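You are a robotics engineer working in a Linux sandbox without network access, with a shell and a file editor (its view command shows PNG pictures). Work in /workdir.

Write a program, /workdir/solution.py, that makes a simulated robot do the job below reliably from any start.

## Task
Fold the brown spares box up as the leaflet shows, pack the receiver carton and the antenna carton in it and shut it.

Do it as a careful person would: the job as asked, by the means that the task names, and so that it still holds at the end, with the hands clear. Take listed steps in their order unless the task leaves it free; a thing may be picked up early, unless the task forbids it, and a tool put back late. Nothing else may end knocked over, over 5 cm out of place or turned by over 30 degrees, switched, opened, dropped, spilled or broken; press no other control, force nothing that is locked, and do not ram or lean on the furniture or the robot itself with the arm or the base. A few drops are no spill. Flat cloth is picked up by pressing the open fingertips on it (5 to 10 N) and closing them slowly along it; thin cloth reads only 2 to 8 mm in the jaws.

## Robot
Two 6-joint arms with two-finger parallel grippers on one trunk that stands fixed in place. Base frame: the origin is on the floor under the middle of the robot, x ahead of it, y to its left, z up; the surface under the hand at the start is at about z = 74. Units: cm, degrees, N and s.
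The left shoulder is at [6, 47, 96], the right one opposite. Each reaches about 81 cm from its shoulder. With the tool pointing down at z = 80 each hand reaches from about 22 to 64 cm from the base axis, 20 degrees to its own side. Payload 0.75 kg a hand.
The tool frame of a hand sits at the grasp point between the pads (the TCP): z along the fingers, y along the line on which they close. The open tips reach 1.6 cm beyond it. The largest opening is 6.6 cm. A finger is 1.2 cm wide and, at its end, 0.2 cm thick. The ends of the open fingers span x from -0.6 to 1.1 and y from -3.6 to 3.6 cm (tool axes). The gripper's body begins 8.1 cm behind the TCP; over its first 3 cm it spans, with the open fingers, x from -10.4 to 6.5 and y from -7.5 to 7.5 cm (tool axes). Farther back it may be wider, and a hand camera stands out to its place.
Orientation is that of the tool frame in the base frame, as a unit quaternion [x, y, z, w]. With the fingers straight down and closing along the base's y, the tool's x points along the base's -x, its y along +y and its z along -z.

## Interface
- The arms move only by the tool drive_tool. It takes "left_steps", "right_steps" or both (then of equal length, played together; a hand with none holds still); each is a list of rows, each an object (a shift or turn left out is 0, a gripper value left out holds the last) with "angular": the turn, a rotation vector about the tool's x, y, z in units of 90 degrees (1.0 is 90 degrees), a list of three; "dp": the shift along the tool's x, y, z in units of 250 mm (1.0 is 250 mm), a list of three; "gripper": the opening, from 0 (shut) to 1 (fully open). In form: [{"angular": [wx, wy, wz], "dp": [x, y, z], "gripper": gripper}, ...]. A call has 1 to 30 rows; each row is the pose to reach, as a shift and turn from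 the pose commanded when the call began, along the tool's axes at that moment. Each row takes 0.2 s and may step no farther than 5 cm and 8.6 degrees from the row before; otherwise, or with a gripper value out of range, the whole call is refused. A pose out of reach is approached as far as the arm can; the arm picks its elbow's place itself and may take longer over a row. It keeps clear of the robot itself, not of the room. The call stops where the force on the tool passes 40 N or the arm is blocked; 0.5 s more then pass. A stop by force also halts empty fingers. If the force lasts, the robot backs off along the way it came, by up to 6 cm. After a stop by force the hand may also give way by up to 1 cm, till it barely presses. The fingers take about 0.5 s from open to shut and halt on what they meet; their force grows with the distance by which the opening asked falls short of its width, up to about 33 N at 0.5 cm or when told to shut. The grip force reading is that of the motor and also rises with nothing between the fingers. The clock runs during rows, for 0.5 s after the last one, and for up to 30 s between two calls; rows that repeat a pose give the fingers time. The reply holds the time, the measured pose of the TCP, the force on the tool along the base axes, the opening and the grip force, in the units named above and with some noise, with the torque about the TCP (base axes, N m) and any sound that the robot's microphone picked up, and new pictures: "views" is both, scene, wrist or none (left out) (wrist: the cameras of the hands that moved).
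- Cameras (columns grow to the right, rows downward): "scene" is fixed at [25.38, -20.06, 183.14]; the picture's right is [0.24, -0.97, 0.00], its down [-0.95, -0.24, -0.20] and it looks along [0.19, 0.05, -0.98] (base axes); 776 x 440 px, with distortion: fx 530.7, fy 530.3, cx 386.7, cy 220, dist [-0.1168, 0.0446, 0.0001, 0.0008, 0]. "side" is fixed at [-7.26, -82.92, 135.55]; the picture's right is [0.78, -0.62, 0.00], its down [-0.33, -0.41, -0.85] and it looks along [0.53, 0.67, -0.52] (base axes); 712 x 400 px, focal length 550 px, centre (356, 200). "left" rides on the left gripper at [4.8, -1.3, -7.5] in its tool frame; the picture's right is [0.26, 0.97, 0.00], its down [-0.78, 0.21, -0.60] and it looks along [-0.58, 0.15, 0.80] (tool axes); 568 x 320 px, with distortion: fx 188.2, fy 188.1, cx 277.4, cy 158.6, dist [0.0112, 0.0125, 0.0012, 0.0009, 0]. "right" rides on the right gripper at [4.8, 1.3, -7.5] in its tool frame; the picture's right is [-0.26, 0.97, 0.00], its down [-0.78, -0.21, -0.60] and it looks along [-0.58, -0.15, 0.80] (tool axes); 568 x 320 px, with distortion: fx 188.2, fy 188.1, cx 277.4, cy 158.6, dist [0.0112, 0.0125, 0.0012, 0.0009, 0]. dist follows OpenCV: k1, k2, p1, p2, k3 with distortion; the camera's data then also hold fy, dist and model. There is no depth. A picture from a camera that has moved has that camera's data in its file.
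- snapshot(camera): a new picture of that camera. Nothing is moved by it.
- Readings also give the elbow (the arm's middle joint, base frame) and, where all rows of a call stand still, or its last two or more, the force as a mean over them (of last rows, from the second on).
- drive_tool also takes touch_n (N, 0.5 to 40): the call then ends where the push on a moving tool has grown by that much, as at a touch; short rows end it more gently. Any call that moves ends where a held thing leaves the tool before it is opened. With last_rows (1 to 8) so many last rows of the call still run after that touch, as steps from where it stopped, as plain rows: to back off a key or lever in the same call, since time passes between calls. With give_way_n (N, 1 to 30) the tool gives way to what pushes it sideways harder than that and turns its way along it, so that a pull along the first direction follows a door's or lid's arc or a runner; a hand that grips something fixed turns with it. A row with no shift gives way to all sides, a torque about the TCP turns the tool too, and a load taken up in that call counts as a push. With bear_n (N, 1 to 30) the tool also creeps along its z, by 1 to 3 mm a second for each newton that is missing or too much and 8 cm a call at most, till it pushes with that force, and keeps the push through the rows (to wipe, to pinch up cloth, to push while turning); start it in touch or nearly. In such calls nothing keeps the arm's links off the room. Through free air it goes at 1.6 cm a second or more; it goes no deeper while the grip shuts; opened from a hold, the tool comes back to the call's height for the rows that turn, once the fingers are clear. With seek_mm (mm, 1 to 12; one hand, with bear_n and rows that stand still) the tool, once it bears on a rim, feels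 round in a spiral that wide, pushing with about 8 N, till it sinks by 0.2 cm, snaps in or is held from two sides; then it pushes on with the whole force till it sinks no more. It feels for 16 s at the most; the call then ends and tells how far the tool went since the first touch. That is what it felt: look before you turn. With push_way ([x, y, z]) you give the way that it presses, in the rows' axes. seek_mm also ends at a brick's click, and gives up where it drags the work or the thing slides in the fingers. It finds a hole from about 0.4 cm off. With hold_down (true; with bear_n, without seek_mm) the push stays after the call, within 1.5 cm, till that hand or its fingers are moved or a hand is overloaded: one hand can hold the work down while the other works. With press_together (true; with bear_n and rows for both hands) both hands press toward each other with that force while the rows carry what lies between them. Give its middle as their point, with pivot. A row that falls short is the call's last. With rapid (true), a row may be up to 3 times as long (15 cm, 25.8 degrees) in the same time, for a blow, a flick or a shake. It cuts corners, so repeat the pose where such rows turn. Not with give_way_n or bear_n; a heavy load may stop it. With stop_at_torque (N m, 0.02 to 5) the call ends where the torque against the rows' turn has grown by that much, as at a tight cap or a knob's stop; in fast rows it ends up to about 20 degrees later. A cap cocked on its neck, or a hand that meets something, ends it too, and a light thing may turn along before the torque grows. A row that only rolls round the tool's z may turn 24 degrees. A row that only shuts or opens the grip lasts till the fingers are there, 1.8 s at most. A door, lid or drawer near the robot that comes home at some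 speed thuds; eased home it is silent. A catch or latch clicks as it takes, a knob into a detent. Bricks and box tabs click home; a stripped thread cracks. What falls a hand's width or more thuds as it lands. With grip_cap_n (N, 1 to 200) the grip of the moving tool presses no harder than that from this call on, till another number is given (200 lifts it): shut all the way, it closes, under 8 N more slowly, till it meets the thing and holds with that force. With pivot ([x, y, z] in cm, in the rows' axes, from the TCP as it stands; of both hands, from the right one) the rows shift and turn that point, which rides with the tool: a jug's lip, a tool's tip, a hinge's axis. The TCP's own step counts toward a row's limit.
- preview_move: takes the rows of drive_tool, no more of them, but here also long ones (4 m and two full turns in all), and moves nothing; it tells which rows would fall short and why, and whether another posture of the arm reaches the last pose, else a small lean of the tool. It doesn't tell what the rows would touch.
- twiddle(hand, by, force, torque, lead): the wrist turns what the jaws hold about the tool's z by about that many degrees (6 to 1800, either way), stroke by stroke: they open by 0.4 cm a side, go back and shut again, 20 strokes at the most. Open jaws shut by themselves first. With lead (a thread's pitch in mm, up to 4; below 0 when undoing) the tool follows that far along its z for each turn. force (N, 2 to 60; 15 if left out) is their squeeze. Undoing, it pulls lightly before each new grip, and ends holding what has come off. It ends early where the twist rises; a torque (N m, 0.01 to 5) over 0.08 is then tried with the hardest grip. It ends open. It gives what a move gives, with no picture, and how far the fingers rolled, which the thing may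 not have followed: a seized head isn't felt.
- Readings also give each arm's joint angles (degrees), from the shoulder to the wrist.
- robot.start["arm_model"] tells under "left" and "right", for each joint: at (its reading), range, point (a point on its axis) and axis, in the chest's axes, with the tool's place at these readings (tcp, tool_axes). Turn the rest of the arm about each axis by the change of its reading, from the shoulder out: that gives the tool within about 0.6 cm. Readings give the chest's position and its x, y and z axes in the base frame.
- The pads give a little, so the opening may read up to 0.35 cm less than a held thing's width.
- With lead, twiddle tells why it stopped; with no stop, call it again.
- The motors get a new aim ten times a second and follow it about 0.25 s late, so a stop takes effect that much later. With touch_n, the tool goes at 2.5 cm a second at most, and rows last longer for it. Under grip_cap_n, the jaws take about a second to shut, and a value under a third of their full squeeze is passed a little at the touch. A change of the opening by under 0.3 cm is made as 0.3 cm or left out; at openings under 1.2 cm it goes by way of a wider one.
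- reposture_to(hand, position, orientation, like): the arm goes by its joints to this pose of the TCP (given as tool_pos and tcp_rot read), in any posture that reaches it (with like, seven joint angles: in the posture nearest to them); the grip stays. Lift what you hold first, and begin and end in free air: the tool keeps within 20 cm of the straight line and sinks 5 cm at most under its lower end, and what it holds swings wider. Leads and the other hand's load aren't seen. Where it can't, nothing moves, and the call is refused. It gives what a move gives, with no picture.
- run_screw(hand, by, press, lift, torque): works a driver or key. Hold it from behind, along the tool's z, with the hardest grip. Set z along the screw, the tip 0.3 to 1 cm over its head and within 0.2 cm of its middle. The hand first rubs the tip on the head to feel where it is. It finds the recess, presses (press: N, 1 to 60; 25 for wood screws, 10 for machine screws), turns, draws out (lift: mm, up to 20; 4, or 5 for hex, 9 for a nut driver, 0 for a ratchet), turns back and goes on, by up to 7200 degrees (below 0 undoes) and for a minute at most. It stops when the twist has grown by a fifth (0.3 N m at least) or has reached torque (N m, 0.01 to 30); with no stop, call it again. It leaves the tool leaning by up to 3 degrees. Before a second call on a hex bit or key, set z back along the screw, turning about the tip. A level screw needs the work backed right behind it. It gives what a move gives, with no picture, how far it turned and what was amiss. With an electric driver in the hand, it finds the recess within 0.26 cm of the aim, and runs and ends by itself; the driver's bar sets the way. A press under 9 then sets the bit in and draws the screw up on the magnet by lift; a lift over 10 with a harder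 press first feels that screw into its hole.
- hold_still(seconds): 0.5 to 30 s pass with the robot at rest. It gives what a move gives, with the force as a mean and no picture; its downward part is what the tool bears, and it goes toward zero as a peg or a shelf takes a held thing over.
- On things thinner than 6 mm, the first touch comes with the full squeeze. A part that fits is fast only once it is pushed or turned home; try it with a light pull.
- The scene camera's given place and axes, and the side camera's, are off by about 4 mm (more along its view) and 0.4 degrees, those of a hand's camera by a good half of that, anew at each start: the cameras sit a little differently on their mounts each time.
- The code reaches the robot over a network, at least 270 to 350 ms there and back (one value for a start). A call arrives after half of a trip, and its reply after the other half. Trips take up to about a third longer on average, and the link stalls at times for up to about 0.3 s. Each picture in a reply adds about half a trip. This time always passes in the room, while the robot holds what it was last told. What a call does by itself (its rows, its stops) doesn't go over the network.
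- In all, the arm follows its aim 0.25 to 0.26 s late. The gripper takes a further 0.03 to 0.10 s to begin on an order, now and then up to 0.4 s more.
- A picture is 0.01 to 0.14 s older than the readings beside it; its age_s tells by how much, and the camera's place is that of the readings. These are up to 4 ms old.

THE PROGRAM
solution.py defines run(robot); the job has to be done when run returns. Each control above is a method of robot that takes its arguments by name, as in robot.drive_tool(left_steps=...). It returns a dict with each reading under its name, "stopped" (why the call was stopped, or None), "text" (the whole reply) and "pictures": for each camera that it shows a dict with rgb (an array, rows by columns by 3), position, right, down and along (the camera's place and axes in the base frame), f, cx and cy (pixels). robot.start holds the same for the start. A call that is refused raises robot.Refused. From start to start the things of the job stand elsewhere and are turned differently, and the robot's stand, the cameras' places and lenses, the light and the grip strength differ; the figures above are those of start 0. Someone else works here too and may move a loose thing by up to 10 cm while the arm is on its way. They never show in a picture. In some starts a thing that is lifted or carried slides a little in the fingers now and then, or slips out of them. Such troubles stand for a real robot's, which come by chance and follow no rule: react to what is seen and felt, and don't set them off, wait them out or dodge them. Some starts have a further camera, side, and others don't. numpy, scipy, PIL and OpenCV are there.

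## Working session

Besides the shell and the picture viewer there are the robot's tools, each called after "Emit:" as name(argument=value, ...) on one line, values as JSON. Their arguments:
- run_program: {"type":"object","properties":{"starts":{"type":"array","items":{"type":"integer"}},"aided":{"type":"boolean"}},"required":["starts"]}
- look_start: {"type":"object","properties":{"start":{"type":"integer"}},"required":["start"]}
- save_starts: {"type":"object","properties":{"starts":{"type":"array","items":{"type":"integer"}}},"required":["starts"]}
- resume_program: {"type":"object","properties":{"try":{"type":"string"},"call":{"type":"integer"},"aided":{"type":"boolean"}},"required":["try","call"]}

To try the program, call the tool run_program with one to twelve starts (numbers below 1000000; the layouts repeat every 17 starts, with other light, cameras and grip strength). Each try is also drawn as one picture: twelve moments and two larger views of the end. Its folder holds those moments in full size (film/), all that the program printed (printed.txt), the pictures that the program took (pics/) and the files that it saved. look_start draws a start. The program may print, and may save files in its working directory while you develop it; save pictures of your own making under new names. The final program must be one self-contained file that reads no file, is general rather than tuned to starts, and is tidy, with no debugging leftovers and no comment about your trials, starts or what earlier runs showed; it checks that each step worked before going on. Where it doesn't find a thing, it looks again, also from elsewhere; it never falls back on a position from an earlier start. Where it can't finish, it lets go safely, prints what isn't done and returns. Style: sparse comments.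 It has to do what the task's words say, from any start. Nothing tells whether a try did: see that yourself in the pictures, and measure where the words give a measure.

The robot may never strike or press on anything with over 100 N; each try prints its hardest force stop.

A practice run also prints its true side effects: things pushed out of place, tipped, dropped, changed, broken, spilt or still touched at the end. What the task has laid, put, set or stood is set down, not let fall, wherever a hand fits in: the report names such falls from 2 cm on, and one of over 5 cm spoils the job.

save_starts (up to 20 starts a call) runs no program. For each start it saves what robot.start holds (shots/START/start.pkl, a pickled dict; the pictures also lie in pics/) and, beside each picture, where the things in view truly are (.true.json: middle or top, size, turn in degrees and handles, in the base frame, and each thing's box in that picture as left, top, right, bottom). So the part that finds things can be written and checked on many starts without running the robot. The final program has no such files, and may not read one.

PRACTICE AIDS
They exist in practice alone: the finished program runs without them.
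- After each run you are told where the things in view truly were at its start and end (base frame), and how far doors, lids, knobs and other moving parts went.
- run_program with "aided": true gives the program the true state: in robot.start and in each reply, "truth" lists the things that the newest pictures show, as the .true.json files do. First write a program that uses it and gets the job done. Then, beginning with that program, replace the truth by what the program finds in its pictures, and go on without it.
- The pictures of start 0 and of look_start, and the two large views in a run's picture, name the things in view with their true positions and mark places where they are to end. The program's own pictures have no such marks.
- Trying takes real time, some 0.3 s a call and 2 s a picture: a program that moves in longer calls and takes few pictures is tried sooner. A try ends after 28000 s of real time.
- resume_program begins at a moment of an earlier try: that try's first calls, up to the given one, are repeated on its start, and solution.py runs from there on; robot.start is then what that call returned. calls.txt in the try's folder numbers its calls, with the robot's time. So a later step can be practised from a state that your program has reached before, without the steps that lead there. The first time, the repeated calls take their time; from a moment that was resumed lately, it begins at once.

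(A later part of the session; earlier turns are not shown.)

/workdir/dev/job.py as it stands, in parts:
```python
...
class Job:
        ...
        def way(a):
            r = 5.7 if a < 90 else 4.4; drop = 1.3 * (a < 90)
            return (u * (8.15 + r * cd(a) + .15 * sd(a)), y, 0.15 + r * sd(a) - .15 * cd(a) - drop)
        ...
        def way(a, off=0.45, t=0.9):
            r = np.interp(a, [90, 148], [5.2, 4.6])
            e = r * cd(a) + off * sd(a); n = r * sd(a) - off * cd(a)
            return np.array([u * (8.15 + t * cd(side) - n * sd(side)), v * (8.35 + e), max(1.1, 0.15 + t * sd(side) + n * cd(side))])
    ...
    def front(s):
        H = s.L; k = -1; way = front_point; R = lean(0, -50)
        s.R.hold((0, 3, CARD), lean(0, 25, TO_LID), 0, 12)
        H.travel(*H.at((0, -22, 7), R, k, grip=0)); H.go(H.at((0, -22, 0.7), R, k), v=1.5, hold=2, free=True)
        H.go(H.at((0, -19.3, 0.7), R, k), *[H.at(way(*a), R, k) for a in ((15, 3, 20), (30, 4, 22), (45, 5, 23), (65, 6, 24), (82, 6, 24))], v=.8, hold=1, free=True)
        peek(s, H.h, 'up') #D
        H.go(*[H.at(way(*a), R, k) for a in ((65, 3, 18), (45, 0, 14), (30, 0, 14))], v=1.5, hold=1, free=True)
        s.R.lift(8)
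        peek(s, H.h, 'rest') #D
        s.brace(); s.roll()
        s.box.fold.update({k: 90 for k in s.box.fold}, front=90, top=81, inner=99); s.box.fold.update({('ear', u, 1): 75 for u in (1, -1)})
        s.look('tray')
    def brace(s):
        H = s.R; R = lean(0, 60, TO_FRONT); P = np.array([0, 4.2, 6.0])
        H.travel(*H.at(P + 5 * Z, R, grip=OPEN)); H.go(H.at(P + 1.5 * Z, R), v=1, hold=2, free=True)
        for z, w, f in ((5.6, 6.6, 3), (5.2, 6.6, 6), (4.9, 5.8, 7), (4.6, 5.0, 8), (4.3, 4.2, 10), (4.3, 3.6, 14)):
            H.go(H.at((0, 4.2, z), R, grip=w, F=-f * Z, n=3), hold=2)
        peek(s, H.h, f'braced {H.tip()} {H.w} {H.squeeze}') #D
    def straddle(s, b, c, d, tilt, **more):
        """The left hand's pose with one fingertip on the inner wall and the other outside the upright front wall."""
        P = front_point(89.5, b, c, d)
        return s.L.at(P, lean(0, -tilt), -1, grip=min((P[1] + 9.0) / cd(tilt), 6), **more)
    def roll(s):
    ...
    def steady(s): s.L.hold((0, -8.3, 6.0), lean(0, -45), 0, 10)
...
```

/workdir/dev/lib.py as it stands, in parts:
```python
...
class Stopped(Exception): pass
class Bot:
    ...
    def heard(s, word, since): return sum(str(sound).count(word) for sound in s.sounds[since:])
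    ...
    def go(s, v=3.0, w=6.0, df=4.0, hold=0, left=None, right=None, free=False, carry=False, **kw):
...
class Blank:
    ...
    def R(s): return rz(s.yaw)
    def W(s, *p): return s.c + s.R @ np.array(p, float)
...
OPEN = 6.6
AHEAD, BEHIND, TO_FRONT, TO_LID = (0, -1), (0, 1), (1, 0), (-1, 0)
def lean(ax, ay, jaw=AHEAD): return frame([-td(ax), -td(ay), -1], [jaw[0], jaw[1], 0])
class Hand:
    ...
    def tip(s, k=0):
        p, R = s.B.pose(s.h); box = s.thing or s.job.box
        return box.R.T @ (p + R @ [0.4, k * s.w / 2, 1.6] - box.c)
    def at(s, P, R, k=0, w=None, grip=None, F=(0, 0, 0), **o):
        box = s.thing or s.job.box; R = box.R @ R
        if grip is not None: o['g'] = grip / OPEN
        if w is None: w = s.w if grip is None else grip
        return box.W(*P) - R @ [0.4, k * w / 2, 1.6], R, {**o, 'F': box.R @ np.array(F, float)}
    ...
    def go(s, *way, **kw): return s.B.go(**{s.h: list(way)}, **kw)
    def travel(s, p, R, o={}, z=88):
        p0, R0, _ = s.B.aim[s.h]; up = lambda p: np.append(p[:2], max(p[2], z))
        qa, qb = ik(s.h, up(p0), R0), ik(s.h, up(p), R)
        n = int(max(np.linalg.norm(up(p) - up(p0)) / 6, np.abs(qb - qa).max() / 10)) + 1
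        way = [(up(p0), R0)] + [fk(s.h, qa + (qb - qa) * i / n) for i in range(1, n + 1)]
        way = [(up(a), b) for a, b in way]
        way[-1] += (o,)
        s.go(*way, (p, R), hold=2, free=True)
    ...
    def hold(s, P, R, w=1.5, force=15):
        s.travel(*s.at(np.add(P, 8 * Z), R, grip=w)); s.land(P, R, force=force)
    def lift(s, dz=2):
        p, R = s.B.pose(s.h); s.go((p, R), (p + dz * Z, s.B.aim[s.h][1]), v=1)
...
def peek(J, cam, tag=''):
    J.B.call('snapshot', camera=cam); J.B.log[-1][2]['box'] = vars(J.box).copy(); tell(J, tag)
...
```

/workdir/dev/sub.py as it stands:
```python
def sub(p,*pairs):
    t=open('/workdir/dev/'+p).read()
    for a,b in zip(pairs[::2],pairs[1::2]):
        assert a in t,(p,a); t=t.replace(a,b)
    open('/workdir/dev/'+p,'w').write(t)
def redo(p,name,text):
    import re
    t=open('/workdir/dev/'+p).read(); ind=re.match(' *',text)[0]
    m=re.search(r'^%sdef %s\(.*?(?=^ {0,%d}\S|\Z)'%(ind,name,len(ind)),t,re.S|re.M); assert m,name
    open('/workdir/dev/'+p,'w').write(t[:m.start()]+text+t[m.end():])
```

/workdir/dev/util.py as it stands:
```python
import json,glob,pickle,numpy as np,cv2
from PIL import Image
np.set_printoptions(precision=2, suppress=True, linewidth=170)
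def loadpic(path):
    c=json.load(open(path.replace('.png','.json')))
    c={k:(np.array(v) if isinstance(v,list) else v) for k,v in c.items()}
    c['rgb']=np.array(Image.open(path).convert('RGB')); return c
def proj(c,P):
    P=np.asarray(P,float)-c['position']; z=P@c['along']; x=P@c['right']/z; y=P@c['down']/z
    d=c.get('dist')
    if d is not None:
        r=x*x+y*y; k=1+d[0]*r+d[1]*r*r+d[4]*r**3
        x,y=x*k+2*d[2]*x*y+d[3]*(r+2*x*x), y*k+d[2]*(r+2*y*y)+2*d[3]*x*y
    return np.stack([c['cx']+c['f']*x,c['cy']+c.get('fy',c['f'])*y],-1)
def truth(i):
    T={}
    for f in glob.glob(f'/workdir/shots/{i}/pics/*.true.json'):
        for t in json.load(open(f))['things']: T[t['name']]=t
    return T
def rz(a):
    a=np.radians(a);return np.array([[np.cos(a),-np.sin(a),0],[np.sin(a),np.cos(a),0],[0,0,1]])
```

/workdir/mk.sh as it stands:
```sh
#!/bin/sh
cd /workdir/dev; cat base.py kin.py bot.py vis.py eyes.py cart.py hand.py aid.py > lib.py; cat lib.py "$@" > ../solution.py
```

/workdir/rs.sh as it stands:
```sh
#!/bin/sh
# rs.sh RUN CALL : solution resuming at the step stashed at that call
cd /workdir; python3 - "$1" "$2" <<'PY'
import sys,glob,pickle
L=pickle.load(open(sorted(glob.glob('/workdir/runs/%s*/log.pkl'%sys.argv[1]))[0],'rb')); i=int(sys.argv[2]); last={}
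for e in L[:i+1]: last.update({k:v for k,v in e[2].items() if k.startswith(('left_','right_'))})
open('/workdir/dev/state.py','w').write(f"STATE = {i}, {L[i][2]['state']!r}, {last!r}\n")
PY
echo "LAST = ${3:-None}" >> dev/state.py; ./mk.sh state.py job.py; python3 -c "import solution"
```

View /workdir/start0/pics/000_side.png

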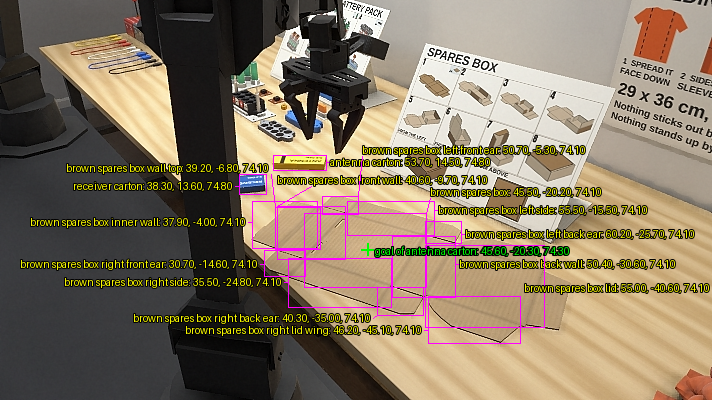

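```bash
cd /workdir; sed -n '/def straddle/,/def steady/p;/    def roll/,/def steady/p' runs/046_start13/solution.py; cat dev/sub.py; grep -n "roll\|brace" runs/035_start10/printed.txt | head; cat runs/035_start10/printed.txt | cut -c1-200 | head -40; cat runs/034_start10/printed.txt | cut -c1-200 | head -30
```

```text
    def roll(s):
        H = s.L; k = -1; way = front_point; R = lean(0, -42)
        H.go(H.at(way(42, 0, 14, 2.8), R, k, grip=0), H.at(way(55, 3, 18, 2.8), R, k, grip=0), H.at(way(62, 4, 20, 2.8), R, k, grip=6, n=8), *[H.at(way(*a, 2.8), R, k, grip=6) for a in ((75, 6, 24), (89, 9, 28))], v=.8, hold=1, free=True)
        peek(s, H.h, 'up') #D
        for a, b, c, d, tilt in ((90, 25, 36, 2.8, 42), (90, 50, 40, 2.8, 40), (89, 72, 42, 2.8, 25), (89, 85, 45, 3.4, 10), (89, 88, 48, 4.4, 3), (89, 88, 55, 5, 0)):
            P = way(a, b, c, d); w = ((P[1] + 8.7) * sd(a) + (P[2] - 0.15) * cd(a) + 0.3) / sd(a + tilt); R = lean(0, -tilt)
            H.go(H.at(P, R, k, grip=min(w, 6) if a + b + c > 175 else 6, n=6), hold=1)
            if b in (50, 85): peek(s, H.h, f'{a} {H.tip(k) - P} {H.w} {H.squeeze}') #D
        for w in (3.6, 2.9, 2.2, 1.5, 0.9, 0):
            H.go(H.at((0, -8.85 + max(w, 1) / 2, 1.3), R, grip=w, n=2), hold=2)
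            dbg(f'  shut {H.w} {H.tip()} {H.squeeze}') #D
        peek(s, H.h, 'shut') #D
        H.go(H.at(H.tip(), R, grip=2.4), hold=3); H.go(H.at(H.tip(), R, grip=5), hold=3)
        peek(s, H.h, 'open') #D
        H.lift(8)
    def steady(s): s.L.hold((0, -8.3, 6.0), lean(0, -45), 0, 10)
def sub(p,*pairs):
    t=open('/workdir/dev/'+p).read()
    for a,b in zip(pairs[::2],pairs[1::2]):
        assert a in t,(p,a); t=t.replace(a,b)
    open('/workdir/dev/'+p,'w').write(t)
def redo(p,name,text):
    import re
    t=open('/workdir/dev/'+p).read(); ind=re.match(' *',text)[0]
    m=re.search(r'^%sdef %s\(.*?(?=^ {0,%d}\S|\Z)'%(ind,name,len(ind)),t,re.S|re.M); assert m,name
    open('/workdir/dev/'+p,'w').write(t[:m.start()]+text+t[m.end():])
[308] up | 39.3 -2.0 176.0 t1 top=7 inn=24 fro=90 EFb=80 ENb=80 EFf=90 ENf=90 SF=87 SN=89
[310] 90 [-0.54 -0.32  0.18] 5.97 0.0 | 39.4 -2.0 176.0 t1 top=26 inn=34 fro=90 EFf=90 EFb=79 ENb=80 ENf=90 SF=87 SN=89
[312] 90 [-0.54 -0.15  0.38] 4.77 0.2 | 39.4 -2.0 176.0  top=50 inn=34 fro=90 EFf=90 ENf=90 EFb=78 ENb=79 SF=88 SN=89
  left the tool
[315] 89 [-0.53 -0.06  0.43] 4.08 0.5 | 39.3 -2.2 176.0  top=71 inn=35 fro=90 EFf=90 ENf=90 EFb=77 ENb=79 SF=88 SN=88
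[317] 89 [-0.47  0.01  0.45] 3.79 0.6 | 39.3 -2.2 176.0  top=88 inn=35 fro=90 EFf=90 ENf=90 EFb=77 ENb=79 SF=89 SN=89
[319] 89 [-0.4   0.01  0.39] 4.19 0.4 | 39.3 -2.2 176.0  inn=37 top=94 fro=90 EFf=90 ENf=90 EFb=77 ENb=79 SF=90 SN=90
[321] 89 [-0.43  0.03  0.36] 4.14 1.5 | 39.3 -2.2 176.0  inn=41 fro=90 top=97 EFf=90 ENf=90 EFb=77 ENb=79 SF=90 SN=90
[323] shut 3.63 [-0.27 -7.02  1.54] 0.0 | 39.3 -2.3 176.0  inn=51 fro=90 top=98 EFf=90 ENf=90 EFb=77 ENb=79 SF=90 SN=90
[325] shut 2.75 [-0.12 -7.36  1.19] 2.7 | 39.3 -2.4 177.0  inn=62 fro=90 top=97 EFf=90 ENf=90 EFb=77 ENb=79 SF=90 SN=90
[327] shut 2.4 [-0.1  -7.58  1.23] 10.3 | 39.2 -2.4 177.0  inn=72 fro=89 top=91 EFf=90 ENf=90 EFb=75 ENb=79 SF=89 SN=90
[329] shut 1.74 [-0.01 -7.97  1.28] 13.6 | 39.2 -2.3 177.0  inn=93 fro=89 top=77 EFf=90 ENf=90 EFb=73 ENb=78 SF=89 SN=89
  left the tool
[331] shut 0.86 [ 0.04 -8.4   1.05] 13.0 | 39.2 -2.3 177.0  fro=90 inn=100 top=80 EFf=90 ENf=90 EFb=72 ENb=76 SF=89 SN=89
  [332] NOTE ['heard: click, click']
[333] shut 0.86 [ 0.07 -8.49  1.09] 14.8 | 39.1 -2.2 177.0  fro=90 inn=100 top=81 EFf=90 ENf=90 EFb=72 ENb=76 SF=89 SN=89
[335] open 2.37 | 39.1 -2.2 177.0  fro=90 inn=99 top=81 EFf=90 ENf=90 EFb=71 ENb=76 SF=89 SN=89
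[337] open 4.96 | 39.1 -2.2 177.0  fro=90 inn=99 top=81 EFf=90 ENf=90 EFb=71 ENb=76 SF=89 SN=89
[343]  39.03 -2.24 177.0 0.73 0.86 | 39.1 -2.2 177.0  ENb=76 top=81 ENf=90 fro=90
[295] braced [-0.19  4.25  5.55] 6.58 0.1 | 39.3 -2.1 176.0  inn=16 ENb=80 EFb=79 fro=39 SN=73 ENf=79 SF=75 EFf=81
[297] braced [-0.51  4.23  5.42] 6.51 0.0 | 39.3 -2.1 176.0  inn=16 EFb=80 ENb=81 fro=39 SF=75 SN=76 ENf=79 EFf=81
[299] braced [-0.55  4.17  5.25] 5.71 0.0 | 39.3 -2.1 176.0  inn=16 EFb=80 ENb=81 fro=39 SF=77 SN=79 ENf=79 EFf=81
[301] braced [-0.49  4.16  5.  ] 4.86 0.1 | 39.3 -2.0 176.0  inn=16 EFb=80 ENb=81 fro=39 SF=80 SN=82 ENf=79 EFf=81
[303] braced [-0.48  4.14  4.72] 3.98 0.0 | 39.3 -2.0 176.0  inn=16 EFb=81 ENb=81 fro=36 SF=84 SN=86 ENf=80 EFf=81
[305] braced [-0.49  4.2   4.44] 3.36 0.0 | 39.3 -2.0 176.0  inn=16 EFb=80 ENb=80 fro=33 SF=87 SN=89 ENf=84 EFf=81
[306]  | 39.3 -2.0 176.0  inn=16 EFb=80 ENb=80 fro=33 SF=87 SN=89 ENf=84 EFf=81
[308] up | 39.3 -2.0 176.0 t1 top=8 inn=24 fro=90 EFb=80 ENb=80 EFf=90 ENf=90 SF=87 SN=89
[310] 90 [-0.52 -0.33  0.13] 5.95 0.1 | 39.4 -2.0 176.0 t1 top=27 inn=34 fro=90 EFf=90 EFb=79 ENb=80 ENf=90 SF=87 SN=89
[312] 90 [-0.55 -0.13  0.35] 4.78 0.6 | 39.4 -2.0 176.0  top=50 inn=34 fro=90 EFf=90 ENf=90 EFb=78 ENb=79 SF=88 SN=89
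  left the tool
[315] 89 [-0.57  0.01  0.52] 3.98 0.1 | 39.4 -2.1 176.0  top=72 inn=36 fro=90 EFf=90 ENf=90 EFb=77 ENb=79 SF=88 SN=88
  left the tool
[318] 89 [-0.53  0.19  0.83] 2.86 0.5 | 39.4 -2.4 176.0  top=95 inn=35 fro=90 EFf=90 ENf=90 EFb=77 ENb=79 SF=90 SN=90
  left the tool
[321] 89 [-0.49  0.25  0.97] 1.98 3.0 | 39.3 -2.5 177.0  top=98 fro=90 inn=59 EFf=90 ENf=90 EFb=77 ENb=79 SF=90 SN=90
[323] shut 1.89 [-0.48 -7.71  3.34] | 39.3 -2.5 177.0  top=98 inn=61 fro=90 EFf=90 ENf=90 EFb=77 ENb=79 SF=90 SN=90
[325] open 2.46 | 39.4 -2.2 177.0 t1 top=96 inn=56 fro=89 EFf=90 ENf=90 EFb=77 ENb=79 SF=90 SN=90
[331]  49.32 -9.23 176.0 0.15 0.30 | 28.3 37.6 181.0 t33 top=82 fro=87 inn=44 EFf=89 ENf=89 SF=89 SN=89 EFb=75 ENb=77 bac=2 lid=2
```

```bash
cd /workdir/dev; cat > /tmp/e.py <<'EOF'
from sub import *
redo('job.py','brace','''    def brace(s):
        H = s.R; R = lean(0, 60, TO_FRONT); P = np.array([0, 4.2, 6.0])
        H.travel(*H.at(P + 5 * Z, R, grip=OPEN)); H.go(H.at(P + 1.5 * Z, R), v=1, hold=2, free=True)
        for z, w, f in ((5.6, 6.6, 3), (5.2, 6.6, 6), (4.9, 5.8, 7), (4.6, 5.0, 8), (4.3, 4.2, 10), (4.2, 3.5, 12), (4.1, 2.9, 13), (4.0, 2.3, 14)):
            H.go(H.at((0, 4.2, z), R, grip=w, F=-f * Z, n=3), hold=2)
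            if w < 4: peek(s, H.h, f'braced {H.tip()} {H.w} {H.squeeze}') #D
''')
redo('job.py','roll','''    def roll(s):
        H = s.L; k = -1; way = front_point; R = lean(0, -42); since = len(s.B.sounds)
        H.go(H.at(way(42, 0, 14, 2.8), R, k, grip=0), H.at(way(55, 3, 18, 2.8), R, k, grip=0), H.at(way(62, 4, 20, 2.8), R, k, grip=6, n=8), *[H.at(way(*a, 2.8), R, k, grip=6) for a in ((75, 6, 24), (89, 9, 28))], v=.8, hold=1, free=True)
        peek(s, H.h, 'up') #D
        H.go(H.at(way(90, 25, 36, 2.8), R, k, grip=6, n=6), hold=1)
        for pose in (50, 40, 2.8, 40), (72, 42, 2.8, 25), (85, 45, 3.4, 10), (88, 48, 4.4, 3), (88, 55, 5, 0):
            H.go(s.straddle(*pose, n=6), hold=1)
            peek(s, H.h, f'{pose[0]} {H.tip(k) - way(89.5, *pose[:3])} {H.w} {H.squeeze}') #D
        for w in (3.6, 2.9, 2.2, 1.5, 0.9, 0):
            H.go(H.at((0, -8.85 + max(w, 1) / 2, 1.3), lean(0, 0), grip=w, n=2), hold=2)
        peek(s, H.h, f'shut {H.w} {H.tip()} {H.squeeze}') #D
        clicked = s.B.heard('click', since)
        for w in (2, 3, 5): H.go(H.at((0, -9.2 + w / 2, 1.5), lean(0, 0), grip=w, n=2), hold=1)
        peek(s, H.h, f'open {H.w} {H.tip()} {H.squeeze}') #D
        if not clicked: raise Stopped('the tabs did not click')
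        H.lift(8)
''')
EOF
PYTHONPATH=. python3 /tmp/e.py; cd ..; ./rs.sh 046_start13 343
```

```text
(no output)
```

Emit:
resume_program(try="runs/046_start13", call=343, aided=true)

```text
start 13: the program ran to its end; ended at 957 s after 54 calls; force stops 0; side effects: spares box right back ear is still touched; picture: runs/049_start13/film.png
truly, at the start (base frame, cm): brown spares box middle [42.0, -10.6, 74.1], turned 151.0 degrees; receiver carton middle [38.2, 15.1, 74.8], turned 54.0 degrees; brown spares box inside top [41.9, -10.8, 74.3], turned 151.0 degrees; antenna carton middle [61.6, 17.6, 74.8], turned -127.0 degrees; brown spares box right back ear middle [26.9, -15.2, 74.1], turned to 0.0 degrees (shut 90.0, open 0.0); brown spares box back wall middle [36.5, -20.7, 74.1], turned to -0.0 degrees (shut 90.0, open 0.0); brown spares box right side middle [32.3, -5.3, 74.1], turned to -0.0 degrees (shut 90.0, open 0.0); brown spares box right lid wing middle [22.3, -25.9, 74.1], turned to -0.0 degrees (shut 90.0, open 0.0); brown spares box lid middle [31.2, -30.4, 74.1], turned to 0.0 degrees (shut 90.0, open 0.0); brown spares box left back ear middle [46.3, -25.8, 74.1], turned to 0.0 degrees (shut 90.0, open 0.0); brown spares box left side middle [51.7, -15.9, 74.1], turned to -0.0 degrees (shut 90.0, open 0.0); brown spares box right front ear middle [37.7, 4.5, 74.1], turned to -0.0 degrees (shut 90.0, open 0.0); brown spares box front wall middle [47.5, -0.5, 74.1], turned to -0.0 degrees (shut 90.0, open 0.0); brown spares box left lid wing middle [39.8, -35.4, 74.1], turned to 0.0 degrees (shut 90.0, open 0.0); lithium cell middle [58.5, 73.5, 77.9], turned 90.0 degrees; lithium cell middle [58.5, 68.7, 77.9],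 turned 90.0 degrees
truly, at the end (base frame, cm): brown spares box middle [38.9, -1.2, 74.1], turned 177.0 degrees; receiver carton middle [36.4, 50.0, 74.8], turned 0.0 degrees; brown spares box inside top [38.9, -1.4, 74.3], turned 177.0 degrees; antenna carton middle [36.4, 40.1, 74.8], turned 180.0 degrees; brown spares box inner wall middle [39.3, 6.7, 77.2], turned to 102.5 degrees (shut 90.0, open 0.0); brown spares box front wall middle [39.3, 7.4, 77.0], turned to 89.7 degrees (shut 90.0, open 0.0); brown spares box wall top middle [39.3, 7.1, 79.9], turned to 76.6 degrees (shut 90.0, open 0.0); brown spares box right front ear middle [34.0, 7.3, 77.1], turned to 89.6 degrees (shut 90.0, open 0.0); brown spares box left front ear middle [44.6, 6.9, 77.1], turned to 89.6 degrees (shut 90.0, open 0.0); brown spares box right back ear middle [33.2, -10.0, 77.1], turned to 76.9 degrees (shut 90.0, open 0.0); brown spares box left back ear middle [43.9, -10.4, 77.1], turned to 77.9 degrees (shut 90.0, open 0.0); brown spares box back wall middle [38.4, -12.7, 74.1], turned to 0.0 degrees (shut 90.0, open 0.0); brown spares box right side middle [30.7, -0.9, 77.0], turned to 88.6 degrees (shut 90.0, open 0.0); brown spares box left side middle [47.2, -1.6, 77.0], turned to 88.5 degrees (shut 90.0, open 0.0); brown spares box lid middle [37.9, -23.7, 74.1], turned to -0.0 degrees (shut 90.0, open 0.0); brown spares box right lid wing middle [28.0, -23.6, 74.2], turned to 0.1 degrees (shut 90.0, open 0.0)
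truly, parts that move: brown spares box right back ear turns from 90 (shut) to 0 (open) degrees: 0 at the start, 0 to 82.8 on the way, 76.9 at the end; brown spares box back wall turns from 90 (shut) to 0 (open) degrees: -0 at the start, -0 to 0.4 on the way, 0 at the end; brown spares box right side turns from 90 (shut) to 0 (open) degrees: -0 at the start, -0 to 92 on the way, 88.6 at the end; brown spares box right lid wing turns from 90 (shut) to 0 (open) degrees: -0 at the start, -0 to 0.1 on the way, 0.1 at the end; brown spares box lid turns from 90 (shut) to 0 (open) degrees: 0 at the start, -0.1 to 0 on the way, -0 at the end; brown spares box left back ear turns from 90 (shut) to 0 (open) degrees: 0 at the start, 0 to 81.5 on the way, 77.9 at the end; brown spares box left side turns from 90 (shut) to 0 (open) degrees: -0 at the start, -0 to 90 on the way, 88.5 at the end; brown spares box right front ear turns from 90 (shut) to 0 (open) degrees: -0 at the start, -0 to 90.1 on the way, 89.6 at the end
Not done: roll the front wall over - the tabs did not click
```

```bash
cd /workdir; cat $(ls -d runs/* | tail -1)/dbg.txt | cut -c1-230
```

```text
== [343] roll the front wall over
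[354] up | (38.8,-0.9,177) d(0.1,-0.5,0) SN=74 SF=68 ENf=86 ENb=79 EFf=86 EFb=80 fro=81 top=8 inn=27
[357] rest | (38.8,-0.9,177) d(0.1,-0.5,0) SN=74 SF=68 ENf=80 ENb=79 EFf=78 EFb=80 fro=39 inn=16
[368] braced [-0.29  3.89  4.68] 3.25 0.1 | (39.0,-0.8,177) d(-0.1,-0.6,0) SN=89 SF=82 ENf=85 ENb=82 EFf=78 EFb=80 fro=35 inn=16
[370] braced [-0.25  3.96  4.43] 2.71 0.0 | (39.0,-0.8,177) d(-0.1,-0.6,0) SN=92 SF=85 ENf=88 ENb=81 EFf=79 EFb=80 fro=35 inn=16
[372] braced [-0.27  3.97  4.29] 2.25 0.0 | (39.0,-0.8,177) d(-0.1,-0.6,0) SN=92 SF=86 ENf=88 ENb=81 EFf=80 EFb=79 fro=34 inn=16
[374] up | (39.0,-0.8,177) d(-0.1,-0.6,0) SN=92 SF=87 ENf=90 ENb=81 EFf=90 EFb=79 fro=90 top=9 inn=26
[377] 50 [-0.49 -0.26  0.38] 4.72 1.3 | (39.0,-0.8,177) d(-0.1,-0.6,0) SN=92 SF=87 ENf=90 ENb=81 EFf=91 EFb=79 fro=90 top=47 inn=36
  left the tool
[380] 72 [-0.63 -0.2   0.48] 4.03 0.2 | (39.1,-0.9,177) d(-0.2,-0.5,0) SN=92 SF=87 ENf=90 ENb=81 EFf=92 EFb=79 fro=90 top=67 inn=38
[382] 85 [-0.6  -0.18  0.37] 3.86 0.4 | (39.1,-0.9,177) d(-0.2,-0.5,0) SN=91 SF=89 ENf=90 ENb=81 EFf=93 EFb=79 fro=90 top=85 inn=40
[384] 88 [-0.35 -0.26  0.26] 4.18 0.0 | (39.1,-0.9,177) d(-0.2,-0.5,0) SN=90 SF=90 ENf=90 ENb=78 EFf=91 EFb=79 fro=89 top=94 inn=39
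[386] 88 [-0.36 -0.2   0.19] 4.05 2.7 | (39.1,-1.0,177) d(-0.2,-0.4,0) SN=90 SF=90 ENf=90 ENb=78 EFf=90 EFb=79 fro=88 top=96 inn=45
  left the tool
[393] shut 0.82 [ 0.03 -8.35  1.01] 31.1 | (38.9,-1.3,177) d(-0.1,-0.1,0) SN=88 SF=88 ENf=90 ENb=77 EFf=90 EFb=78 fro=90 top=74 inn=106
[397] open 5.02 [ 0.05 -6.61  1.46] 0.0 | (38.9,-1.2,177) d(-0.0,-0.2,0) SN=88 SF=88 ENf=90 ENb=77 EFf=90 EFb=78 fro=90 top=76 inn=103
```

```bash
cd /workdir/dev; cat > /tmp/e.py <<'EOF'
from sub import *
redo('job.py','brace','''    def brace(s):
        """Holds both sides upright by drawing the back ears together under the right hand's fingers."""
        H = s.R; R = lean(0, 60, TO_FRONT); at = lambda z, **more: H.at((0, 4.2, z), R, **more)
        stroke = (5.6, 6.6, 3), (5.2, 6.6, 6), (4.9, 5.8, 7), (4.6, 5.0, 8), (4.3, 4.2, 10), (4.2, 3.5, 12), (4.1, 2.9, 13), (4.0, 2.5, 14)
        H.travel(*at(11, grip=OPEN))
        for n in (6, 8):
            H.go(at(7.5), v=0.7); H.go(at(7.5, grip=OPEN), hold=3, free=True)
            peek(s, H.h, f'above {H.tip()}') #D
            H.go(*[at(z, grip=w, F=-f * Z, n=m) for z, w, f in stroke[:n] for m in (3, 2)], hold=1)
            peek(s, H.h, f'braced {H.tip()} {H.w} {H.squeeze}') #D
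''')
sub('job.py','''        clicked = s.B.heard('click', since)
        for w in (2, 3, 5): H.go(H.at((0, -9.2 + w / 2, 1.5), lean(0, 0), grip=w, n=2), hold=1)
        peek(s, H.h, f'open {H.w} {H.tip()} {H.squeeze}') #D
        if not clicked: raise Stopped('the tabs did not click')
        H.lift(8)
''','''        s.box.x, s.box.y, _ = s.box.W(0, H.tip()[1] + 8.35, 0)
        for w in (2, 3, 5): H.go(H.at((0, -9.4 + w / 2, 1.5), lean(0, 0), grip=w, n=2), hold=1)
        peek(s, H.h, f'open {H.w} {H.tip()} {H.squeeze}') #D
        H.lift(8); s.steady(18)
        peek(s, H.h, f'pressed {H.w} {H.tip()} {H.squeeze}') #D
        if not s.B.heard('click', since): raise Stopped('the tabs did not click')
''',"def steady(s): s.L.hold((0, -8.3, 6.0), lean(0, -45), 0, 10)","def steady(s, force=10): s.L.hold((0, -7.3, 6.0), lean(0, -50), 0, force)",
"""            peek(s, H.h, f'{pose[0]} {H.tip(k) - way(89.5, *pose[:3])} {H.w} {H.squeeze}') #D
""","""        peek(s, H.h, f'{pose[0]} {H.tip(k) - way(89.5, *pose[:3])} {H.w} {H.squeeze}') #D
""","""        s.brace(); s.roll()
""","""        s.brace(); s.roll(); s.R.lift(6)
""")
EOF
PYTHONPATH=. python3 /tmp/e.py; cd ..; ./rs.sh 046_start13 343
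```

```text
(no output)
```

Emit:
resume_program(try="runs/046_start13", call=343, aided=true)

```text
start 13: the program ran to its end; ended at 1752 s after 389 calls; force stops 0; side effects: none; picture: runs/050_start13/film.png
truly, at the start (base frame, cm): brown spares box middle [42.0, -10.6, 74.1], turned 151.0 degrees; receiver carton middle [38.2, 15.1, 74.8], turned 54.0 degrees; brown spares box inside top [41.9, -10.8, 74.3], turned 151.0 degrees; antenna carton middle [61.6, 17.6, 74.8], turned -127.0 degrees; brown spares box right back ear middle [26.9, -15.2, 74.1], turned to 0.0 degrees (shut 90.0, open 0.0); brown spares box back wall middle [36.5, -20.7, 74.1], turned to -0.0 degrees (shut 90.0, open 0.0); brown spares box right side middle [32.3, -5.3, 74.1], turned to -0.0 degrees (shut 90.0, open 0.0); brown spares box right lid wing middle [22.3, -25.9, 74.1], turned to -0.0 degrees (shut 90.0, open 0.0); brown spares box lid middle [31.2, -30.4, 74.1], turned to 0.0 degrees (shut 90.0, open 0.0); brown spares box left back ear middle [46.3, -25.8, 74.1], turned to 0.0 degrees (shut 90.0, open 0.0); brown spares box left side middle [51.7, -15.9, 74.1], turned to -0.0 degrees (shut 90.0, open 0.0); brown spares box right front ear middle [37.7, 4.5, 74.1], turned to -0.0 degrees (shut 90.0, open 0.0); brown spares box front wall middle [47.5, -0.5, 74.1], turned to -0.0 degrees (shut 90.0, open 0.0); brown spares box left lid wing middle [39.8, -35.4, 74.1], turned to 0.0 degrees (shut 90.0, open 0.0); lithium cell middle [58.5, 73.5, 77.9], turned 90.0 degrees; lithium cell middle [58.5, 68.7, 77.9], turned 90.0 degrees
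truly, at the end (base frame, cm): brown spares box middle [38.9, 5.6, 74.1], turned -175.0 degrees; receiver carton middle [37.7, 1.5, 75.1], turned 7.0 degrees; brown spares box inside top [38.9, 5.4, 74.3], turned -175.0 degrees; antenna carton middle [37.0, 7.7, 75.1], turned -173.0 degrees; brown spares box wall top middle [38.3, 13.9, 79.8], turned to 90.9 degrees (shut 90.0, open 0.0); brown spares box right front ear middle [33.0, 13.5, 77.0], turned to 89.6 degrees (shut 90.0, open 0.0); brown spares box front wall middle [38.2, 14.2, 77.0], turned to 89.5 degrees (shut 90.0, open 0.0); brown spares box inner wall middle [38.3, 13.5, 77.0], turned to 88.4 degrees (shut 90.0, open 0.0); brown spares box left front ear middle [43.5, 14.3, 77.0], turned to 89.6 degrees (shut 90.0, open 0.0); brown spares box lid flap middle [39.9, -6.3, 95.4], turned to 72.9 degrees (shut 90.0, open 0.0); brown spares box right lid wing middle [32.2, -6.2, 86.9], turned to 91.5 degrees (shut 90.0, open 0.0); brown spares box lid middle [40.0, -7.8, 86.4], turned to 38.9 degrees (shut 90.0, open 0.0); grey cell spacer middle [59.0, 33.5, 75.0], turned -90.0 degrees; cell holder middle [61.0, 52.0, 79.4], turned -90.0 degrees; brown spares box right side middle [30.8, 4.9, 77.0], turned to 89.3 degrees (shut 90.0, open 0.0)
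truly, parts that move: brown spares box right back ear turns from 90 (shut) to 0 (open) degrees: 0 at the start, 0 to 160.1 on the way, 89 at the end; brown spares box back wall turns from 90 (shut) to 0 (open) degrees: -0 at the start, -0.5 to 90.5 on the way, 81.9 at the end; brown spares box right side turns from 90 (shut) to 0 (open) degrees: -0 at the start, -0 to 91.7 on the way, 89.3 at the end; brown spares box right lid wing turns from 90 (shut) to 0 (open) degrees: -0 at the start, -0 to 165.4 on the way, 91.5 at the end; brown spares box lid turns from 90 (shut) to 0 (open) degrees: 0 at the start, -2.5 to 74.2 on the way, 38.9 at the end; brown spares box left back ear turns from 90 (shut) to 0 (open) degrees: 0 at the start, 0 to 160.4 on the way, 88.7 at the end; brown spares box left side turns from 90 (shut) to 0 (open) degrees: -0 at the start, -0 to 91.8 on the way, 89.3 at the end; brown spares box right front ear turns from 90 (shut) to 0 (open) degrees: -0 at the start, -0 to 90.8 on the way, 89.6 at the end
```

```bash
cd /workdir; cat $(ls -d runs/* | tail -1)/dbg.txt | cut -c1-230
```

```text
== [343] roll the front wall over
[354] up | (38.6,-1.0,177) d(0.3,-0.4,0) SN=74 SF=68 ENf=86 ENb=79 EFf=85 EFb=80 fro=80 top=8 inn=26
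[357] rest | (38.6,-1.0,177) d(0.3,-0.4,0) SN=74 SF=68 ENf=80 ENb=79 EFf=78 EFb=80 fro=39 inn=16
[363] above [-0.06  4.17  7.57] | (38.6,-1.0,177) d(0.3,-0.4,0) SN=74 SF=68 ENf=80 ENb=79 EFf=78 EFb=80 fro=39 inn=16
[366] braced [-0.13  3.94  4.64] 3.28 0.0 | (38.7,-1.0,177) d(0.2,-0.4,0) SN=86 SF=84 ENf=80 ENb=80 EFf=78 EFb=83 fro=36 inn=16
[369] above [-0.14  4.43  7.13] | (38.6,-1.0,177) d(0.3,-0.4,0) SN=79 SF=76 ENf=80 ENb=71 EFf=78 EFb=74 fro=36 inn=16
[372] braced [-0.13  4.09  4.03] 2.27 0.0 | (38.7,-0.9,177) d(0.2,-0.5,0) SN=91 SF=92 ENf=88 ENb=71 EFf=88 EFb=76 fro=33 inn=16
[374] up | (38.7,-0.9,177) d(0.2,-0.5,0) t1 SN=91 SF=92 ENf=90 ENb=71 EFf=90 EFb=77 fro=90 top=8 inn=25
  left the tool
  left the tool
[383] 88 [-0.33 -0.03  0.4 ] 4.12 0.5 | (38.8,-1.1,177) d(0.1,-0.3,0) SN=90 SF=90 ENf=90 ENb=72 EFf=90 EFb=77 fro=90 top=98 inn=40
  left the tool
  [389] NOTE ['heard: click, click']
[391] shut 0.84 [-0.17 -8.23  1.4 ] 25.3 | (38.7,-1.4,177) d(0.1,0.0,0) SN=89 SF=89 ENf=90 ENb=77 EFf=90 EFb=78 fro=90 top=82 inn=99
[395] open 5.04 [-0.21 -6.94  1.52] 0.0 | (38.7,-1.4,177) d(0.1,-0.1,0) SN=89 SF=89 ENf=90 ENb=77 EFf=90 EFb=78 fro=90 top=81 inn=98
[402] pressed 0.0 [-0.15 -7.35  5.94] 22.0 | (38.8,-1.4,177) d(0.0,-0.1,0) SN=89 SF=89 ENf=90 ENb=77 EFf=90 EFb=78 fro=90 top=85 inn=94
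[408] look tray 0.48 0.65 | (38.8,-1.4,177) d(0.3,-0.2,0) ENf=90 ENb=77 fro=90 top=90
== [408] square the back ears
[419] ear [-0.1   0.14 -0.31] | (38.8,-1.4,177) d(0.3,-0.2,0) SN=89 SF=89 ENf=90 ENb=160 EFf=90 EFb=78 fro=90 top=90 inn=89
[425] ear [ 0.17 -0.11 -0.08] | (38.7,-1.4,177) d(0.4,-0.2,0) SN=89 SF=89 ENf=90 ENb=89 EFf=90 EFb=160 fro=90 top=90 inn=89
[431] look ears 0.47 0.69 | (38.7,-1.4,177) d(0.3,-0.2,0) ENf=90 ENb=89 fro=90 top=90
== [431] start the flap
[443] look slid 0.61 0.71 | (39.6,8.0,177) d(0.3,-0.2,0) SN=89 ENf=90 EFf=90 fro=90 top=90 inn=89
[455] look slid 0.58 0.70 | (39.2,7.8,177) d(0.4,-0.2,0) SN=89 ENf=90 EFf=90 fro=90 top=90 inn=89
[457] hover (0, -1) | (39.2,7.8,177) d(0.4,-0.2,0) SN=89 SF=89 ENf=90 ENb=89 EFb=89 fro=90 top=90
[470] rolled [0.24 0.09 0.17] [array([0.27, 0.06, 0.04]), 5.27, 9.1, (5.25, 9.9), (5.23, 8.8), (5.19, 9.0), (5.14, 7.7), (5.1, 6.2), (5.06, 5.5), (5.0, 7.8)] | (39.2,7.7,177) d(0.4,-0.1,0) SN=89 SF=89 ENf=90 ENb=89 EFb=89 fro=90 t
[474] look pinched 0.50 0.68 | (39.4,8.2,177) d(0.4,-0.9,0) SN=89 ENf=90 EFf=90 fro=90 top=90 inn=89 fla=21
== [474] fold the back wall up
[484] up | (39.5,8.2,177) d(0.3,-0.9,0) SN=89 SF=89 ENf=91 EFf=91 fro=90 top=90 inn=89 bac=88 lid=12 fla=27
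[485] up | (39.5,8.2,177) d(0.3,-0.9,0) SN=89 SF=89 ENf=91 EFf=91 fro=90 top=90 inn=89 bac=88 lid=12 fla=27
[488] rest | (39.5,8.2,177) d(0.3,-0.9,0) SN=89 SF=89 ENf=91 ENb=89 EFf=91 EFb=90 fro=90 top=90 inn=89 bac=31 fla=22
[498] look flat 0.48 0.66 | (39.5,8.2,177) d(0.3,-0.8,-1) SN=89 ENf=90 EFf=90 fro=90 top=90 inn=89 fla=22
== [498] fold the far wing in
[510] look slid 0.47 0.60 | (39.6,8.4,177) d(0.3,-0.4,-0) SN=89 ENf=90 EFf=90 fro=90 top=90 inn=89 fla=22
[513] hover (1, 0) | (39.6,8.4,177) d(0.3,-0.4,-0) SN=89 SF=89 ENb=89 EFf=90 EFb=90 inn=89 fla=22
[526] rolled [-0.12  0.19  0.22] [array([-0.03, -0.04,  0.11]), 5.35, 8.9, (5.31, 9.3), (5.27, 8.9), (5.25, 9.5), (5.21, 7.9), (5.14, 6.4), (5.1, 4.3), (4.83, 5.2)] | (39.3,8.2,177) d(0.6,-0.2,-0) t1 SN=89 SF=89 ENb=89 EFf=90 EFb=
[531] look pinched 0.46 0.57 | (39.1,8.0,176) d(0.4,-0.5,-0) SN=89 ENf=90 EFf=90 fro=90 top=90 inn=89 fla=22
[546] over [-0.08  0.06 -0.07] | (39.4,7.8,175) d(0.1,-0.3,-1) SN=89 SF=89 ENb=89 EFb=90 fro=90 top=90 inn=89 WF=163 fla=22
[549] rest | (39.4,7.8,175) d(0.1,-0.3,-1) SN=89 SF=89 ENb=89 EFb=90 fro=90 top=90 inn=89 WF=91 fla=22
[555] look wing 0.42 0.57 | (39.4,7.8,175) d(0.3,-0.6,0) SN=89 ENf=90 EFf=90 fro=90 top=90 inn=89 WF=91 fla=22
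== [555] fold the near wing in
[567] look slid 0.36 0.64 | (39.1,8.3,175) d(0.4,-0.9,0) SN=89 ENf=90 EFf=90 fro=90 top=90 inn=89 lid=-2 WF=91 fla=22
[585] look square 0.43 0.64 | (39.1,8.5,179) d(0.4,-0.3,1) SN=89 ENf=90 EFf=90 fro=90 top=90 inn=89 WF=91 fla=22
[588] hover (-1, 0) | (39.1,8.5,179) d(0.4,-0.3,1) SN=89 SF=89 ENf=90 ENb=89 EFb=89 top=90 inn=89 WF=91 fla=22
[601] rolled [0.01 0.11 0.18] [array([0.07, 0.08, 0.06]), 5.29, 9.1, (5.27, 9.1), (5.25, 9.1), (5.21, 8.9), (5.17, 7.9), (5.12, 6.9), (5.06, 4.7), (5.02, 7.7)] | (39.2,8.5,179) d(0.3,-0.3,1) SN=89 SF=89 ENf=90 ENb=89 EFb=89 top=90
[606] look pinched 0.42 0.41 | (39.5,8.7,179) d(-0.4,-0.8,-4) SN=89 ENf=90 EFf=90 fro=90 top=90 inn=89 WN=21 WF=91 fla=22
[621] over [-0.32 -0.27  0.1 ] | (39.5,8.7,180) d(-0.4,-0.8,-3) SN=89 SF=89 ENb=89 EFb=89 fro=90 top=90 inn=89 WN=165 WF=91 fla=22
[624] rest | (39.5,8.7,180) d(-0.4,-0.8,-3) SN=89 SF=89 ENb=89 EFb=89 fro=90 top=90 inn=89 WN=94 WF=91 fla=22
[630] look wing 0.54 0.73 | (39.5,8.7,180) d(0.4,-0.4,0) SN=89 ENf=90 EFf=90 fro=90 top=90 inn=89 WN=94 fla=22
== [630] fold the flap in
[644] over [-0.04  0.1  -0.1 ] | (39.5,8.6,180) d(0.4,-0.3,0) SN=89 SF=89 ENb=89 EFb=89 fro=90 top=90 inn=89 WN=94 WF=91 fla=101
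[647] rest | (39.5,8.6,180) d(0.4,-0.3,0) SN=89 SF=89 ENb=89 EFb=89 fro=90 top=90 inn=89 WN=94 WF=91 fla=54
[652] look flap 0.51 0.60 | (39.5,8.5,180) d(-0.7,-0.8,-2) SN=89 ENf=90 EFf=90 fro=90 top=90 inn=89 WN=94 WF=91 fla=54
== [652] pack the receiver carton
[654] hover receiver 37.8 50.0 0 0.86 ([36.4, 50.0, 74.8], 0.0)
[658] gripped 5.06 15.3 [0.13 0.12 0.38] | (39.5,8.5,180) d(-0.7,-0.8,-2) ENf=90 EFf=90 fro=90 top=90 inn=89
[661] carried 5.06 | (39.5,8.5,180) d(-0.7,-0.8,-2) SN=89 SF=89 ENf=90 ENb=89 EFf=90 EFb=89 fro=90 top=90 inn=89
[665] down 5.06 15.0 [0.04 0.04 0.73] | (39.5,8.5,180) d(-0.7,-0.8,-2) SN=89 SF=89 ENf=90 ENb=89 EFf=90 EFb=89 fro=90 top=90 inn=89 WN=94
[669] packed | (39.4,8.5,180) d(-0.6,-0.8,-2) SN=89 SF=89 ENf=90 ENb=89 EFf=90 EFb=89 fro=90 top=90 inn=89 WN=94
  carton (array([1.04, 2.86, 1.1 ]), np.float64(-179.3154403605069), 0)
== [669] pack the antenna carton
[671] hover antenna 37.8 40.0 0 0.63 ([36.4, 40.1, 74.8], 0.0)
[675] gripped 4.05 14.9 [-0.04  0.05  0.4 ] | (39.4,8.5,180) d(-0.6,-0.8,-2) SN=89 SF=89 ENf=90 EFf=90 fro=90 top=90 inn=89
[678] carried 4.05 | (39.4,8.5,180) d(-0.6,-0.8,-2) SN=89 SF=89 ENf=90 ENb=89 EFf=90 EFb=89 fro=90 top=90 inn=89
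[682] down 4.05 14.8 [-0.02 -0.14  0.73] | (39.4,8.5,180) d(-0.6,-0.8,-2) SN=89 SF=89 ENf=90 ENb=89 EFf=90 EFb=89 fro=90 top=90 inn=89 WN=94
[686] packed | (39.4,8.5,180) d(-0.6,-0.8,-2) SN=89 SF=89 ENf=90 ENb=89 EFf=90 EFb=89 fro=90 top=90 inn=89 WN=94
  carton (array([ 1.09, -3.15,  1.1 ]), np.float64(-359.3154403605069), 0)
== [686] raise the lid
[688] look packed 0.52 0.56 | (39.4,8.5,180) d(-0.8,-0.8,-2) SN=89 ENf=90 EFf=90 fro=90 top=90 inn=89 WN=94 WF=91 fla=54
  [697] NOTE ['right hand out of reach, approached as far as the arm can: row 23 (row 23: the arm is stretched; short by 0.4 cm and 0.0 degrees)']
[699] up | (39.4,8.6,180) d(-0.8,-0.9,-2) SN=89 SF=89 ENf=90 EFf=90 fro=90 top=90 inn=89 bac=90 lid=29 WN=93 WF=91 fla=85
[701] rest | (39.4,8.6,180) d(-0.8,-0.9,-2) SN=89 SF=89 ENf=90 ENb=89 EFf=90 fro=90 top=90 inn=89 lid=13 WN=93 WF=91 fla=54
[705] bent | (39.4,8.6,180) d(-0.8,-0.9,-2) SN=89 ENf=90 ENb=90 EFf=90 EFb=90 fro=90 top=90 inn=89 bac=90 lid=26 WN=93 WF=91
[706] bent | (39.4,8.6,180) d(-0.8,-0.9,-2) SN=89 ENf=90 ENb=90 EFf=90 EFb=90 fro=90 top=90 inn=89 bac=90 lid=26 WN=93 WF=91
== [706] shut the lid
[708] cup | (39.4,8.6,180) d(-0.8,-0.9,-2) SN=89 ENf=90 ENb=90 EFf=90 EFb=90 fro=90 top=91 inn=88 bac=90 lid=55 WN=93 fla=53
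[713] horn | (39.4,8.8,180) d(-0.8,-1.1,-2) ENf=90 ENb=90 EFf=90 EFb=90 fro=90 top=91 inn=88 bac=90 lid=61 WN=93 WF=91 fla=53
[714] horn | (39.4,8.8,180) d(-0.8,-1.1,-2) ENf=90 ENb=90 EFf=90 EFb=90 fro=90 top=91 inn=88 bac=90 lid=61 WN=93 WF=91 fla=53
[717] horn [-0.2  -7.69  6.55] | (39.5,8.9,180) d(-0.9,-1.2,-2) ENf=90 ENb=90 EFf=90 EFb=90 fro=90 top=91 inn=88 bac=90 lid=58 WN=93 WF=91 fla=108
[719] in | (39.5,9.0,180) d(-0.9,-1.3,-2) SN=89 ENf=90 ENb=90 EFf=90 EFb=90 fro=90 top=91 inn=88 bac=90 lid=61 WN=93 fla=112
[722] in | (39.9,9.3,180) d(-1.3,-1.6,-2) SN=89 ENf=90 ENb=90 EFb=90 fro=90 top=91 inn=88 bac=90 lid=54 WN=93 WF=91 fla=35
[723] in | (39.9,9.3,180) d(-1.3,-1.6,-2) SN=89 ENf=90 ENb=90 EFb=90 fro=90 top=91 inn=88 bac=90 lid=54 WN=93 WF=91 fla=35
[726] shut [-0.45 -7.23  6.37] | (40.1,9.6,183) d(-1.5,-1.9,1) t8 SN=89 ENf=90 ENb=89 EFf=90 EFb=89 fro=90 top=91 inn=88 bac=86 lid=74 WN=92 fla=126
[732] look shut 0.43 0.51 | (38.9,5.6,185) d(0.3,-0.6,0) SN=89 ENf=90 EFf=90 fro=90 top=91 inn=88 lid=39 WN=92 fla=73
```

View /workdir/runs/050_start13/film.png

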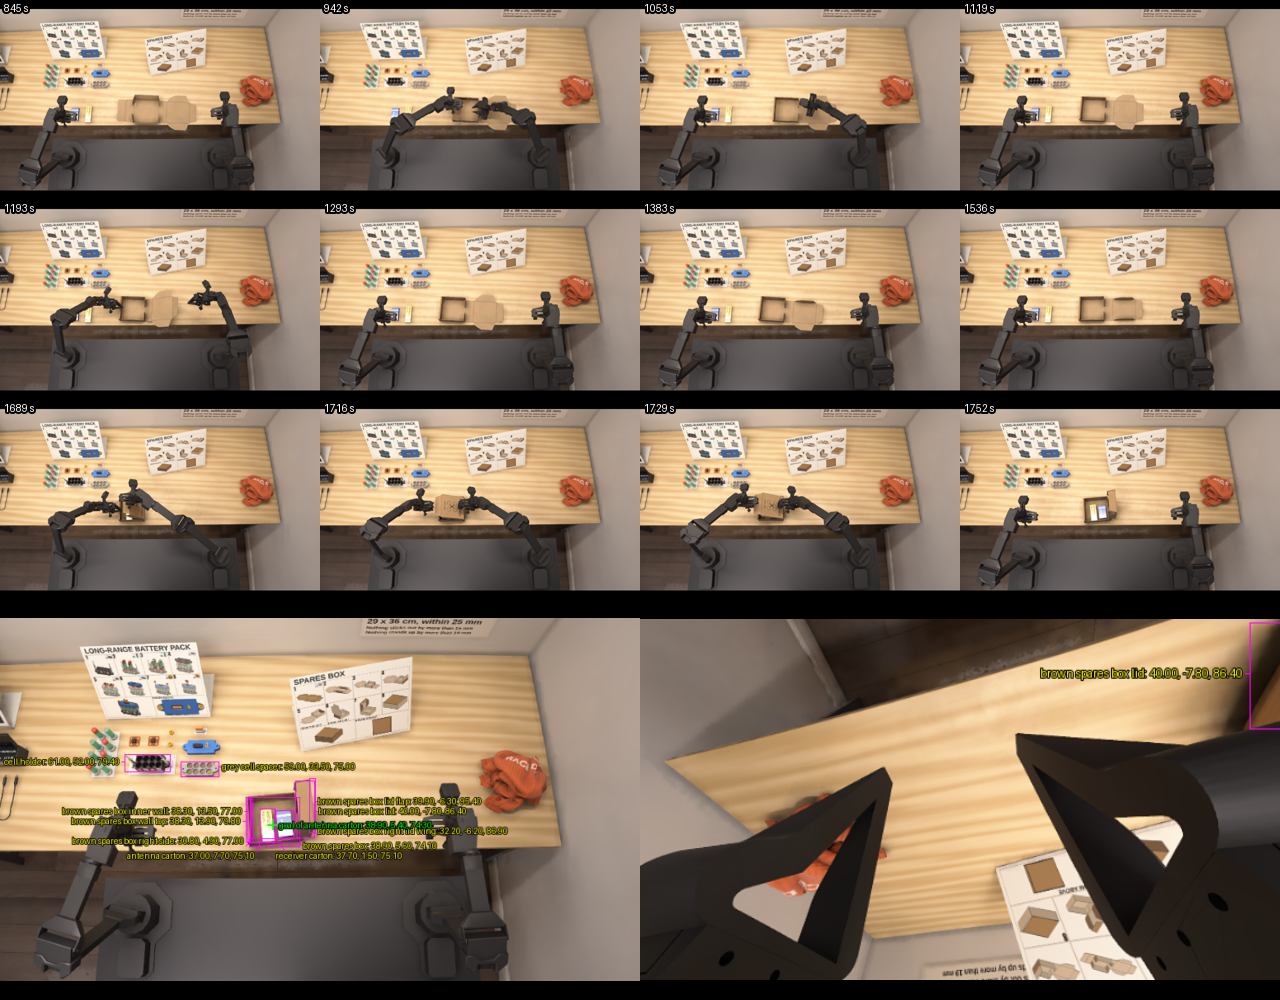

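```bash
cd /workdir; python3 dev/rep.py 050 3 w408 w474 w606 w652 w688 w732
```

```text
(no output)
```

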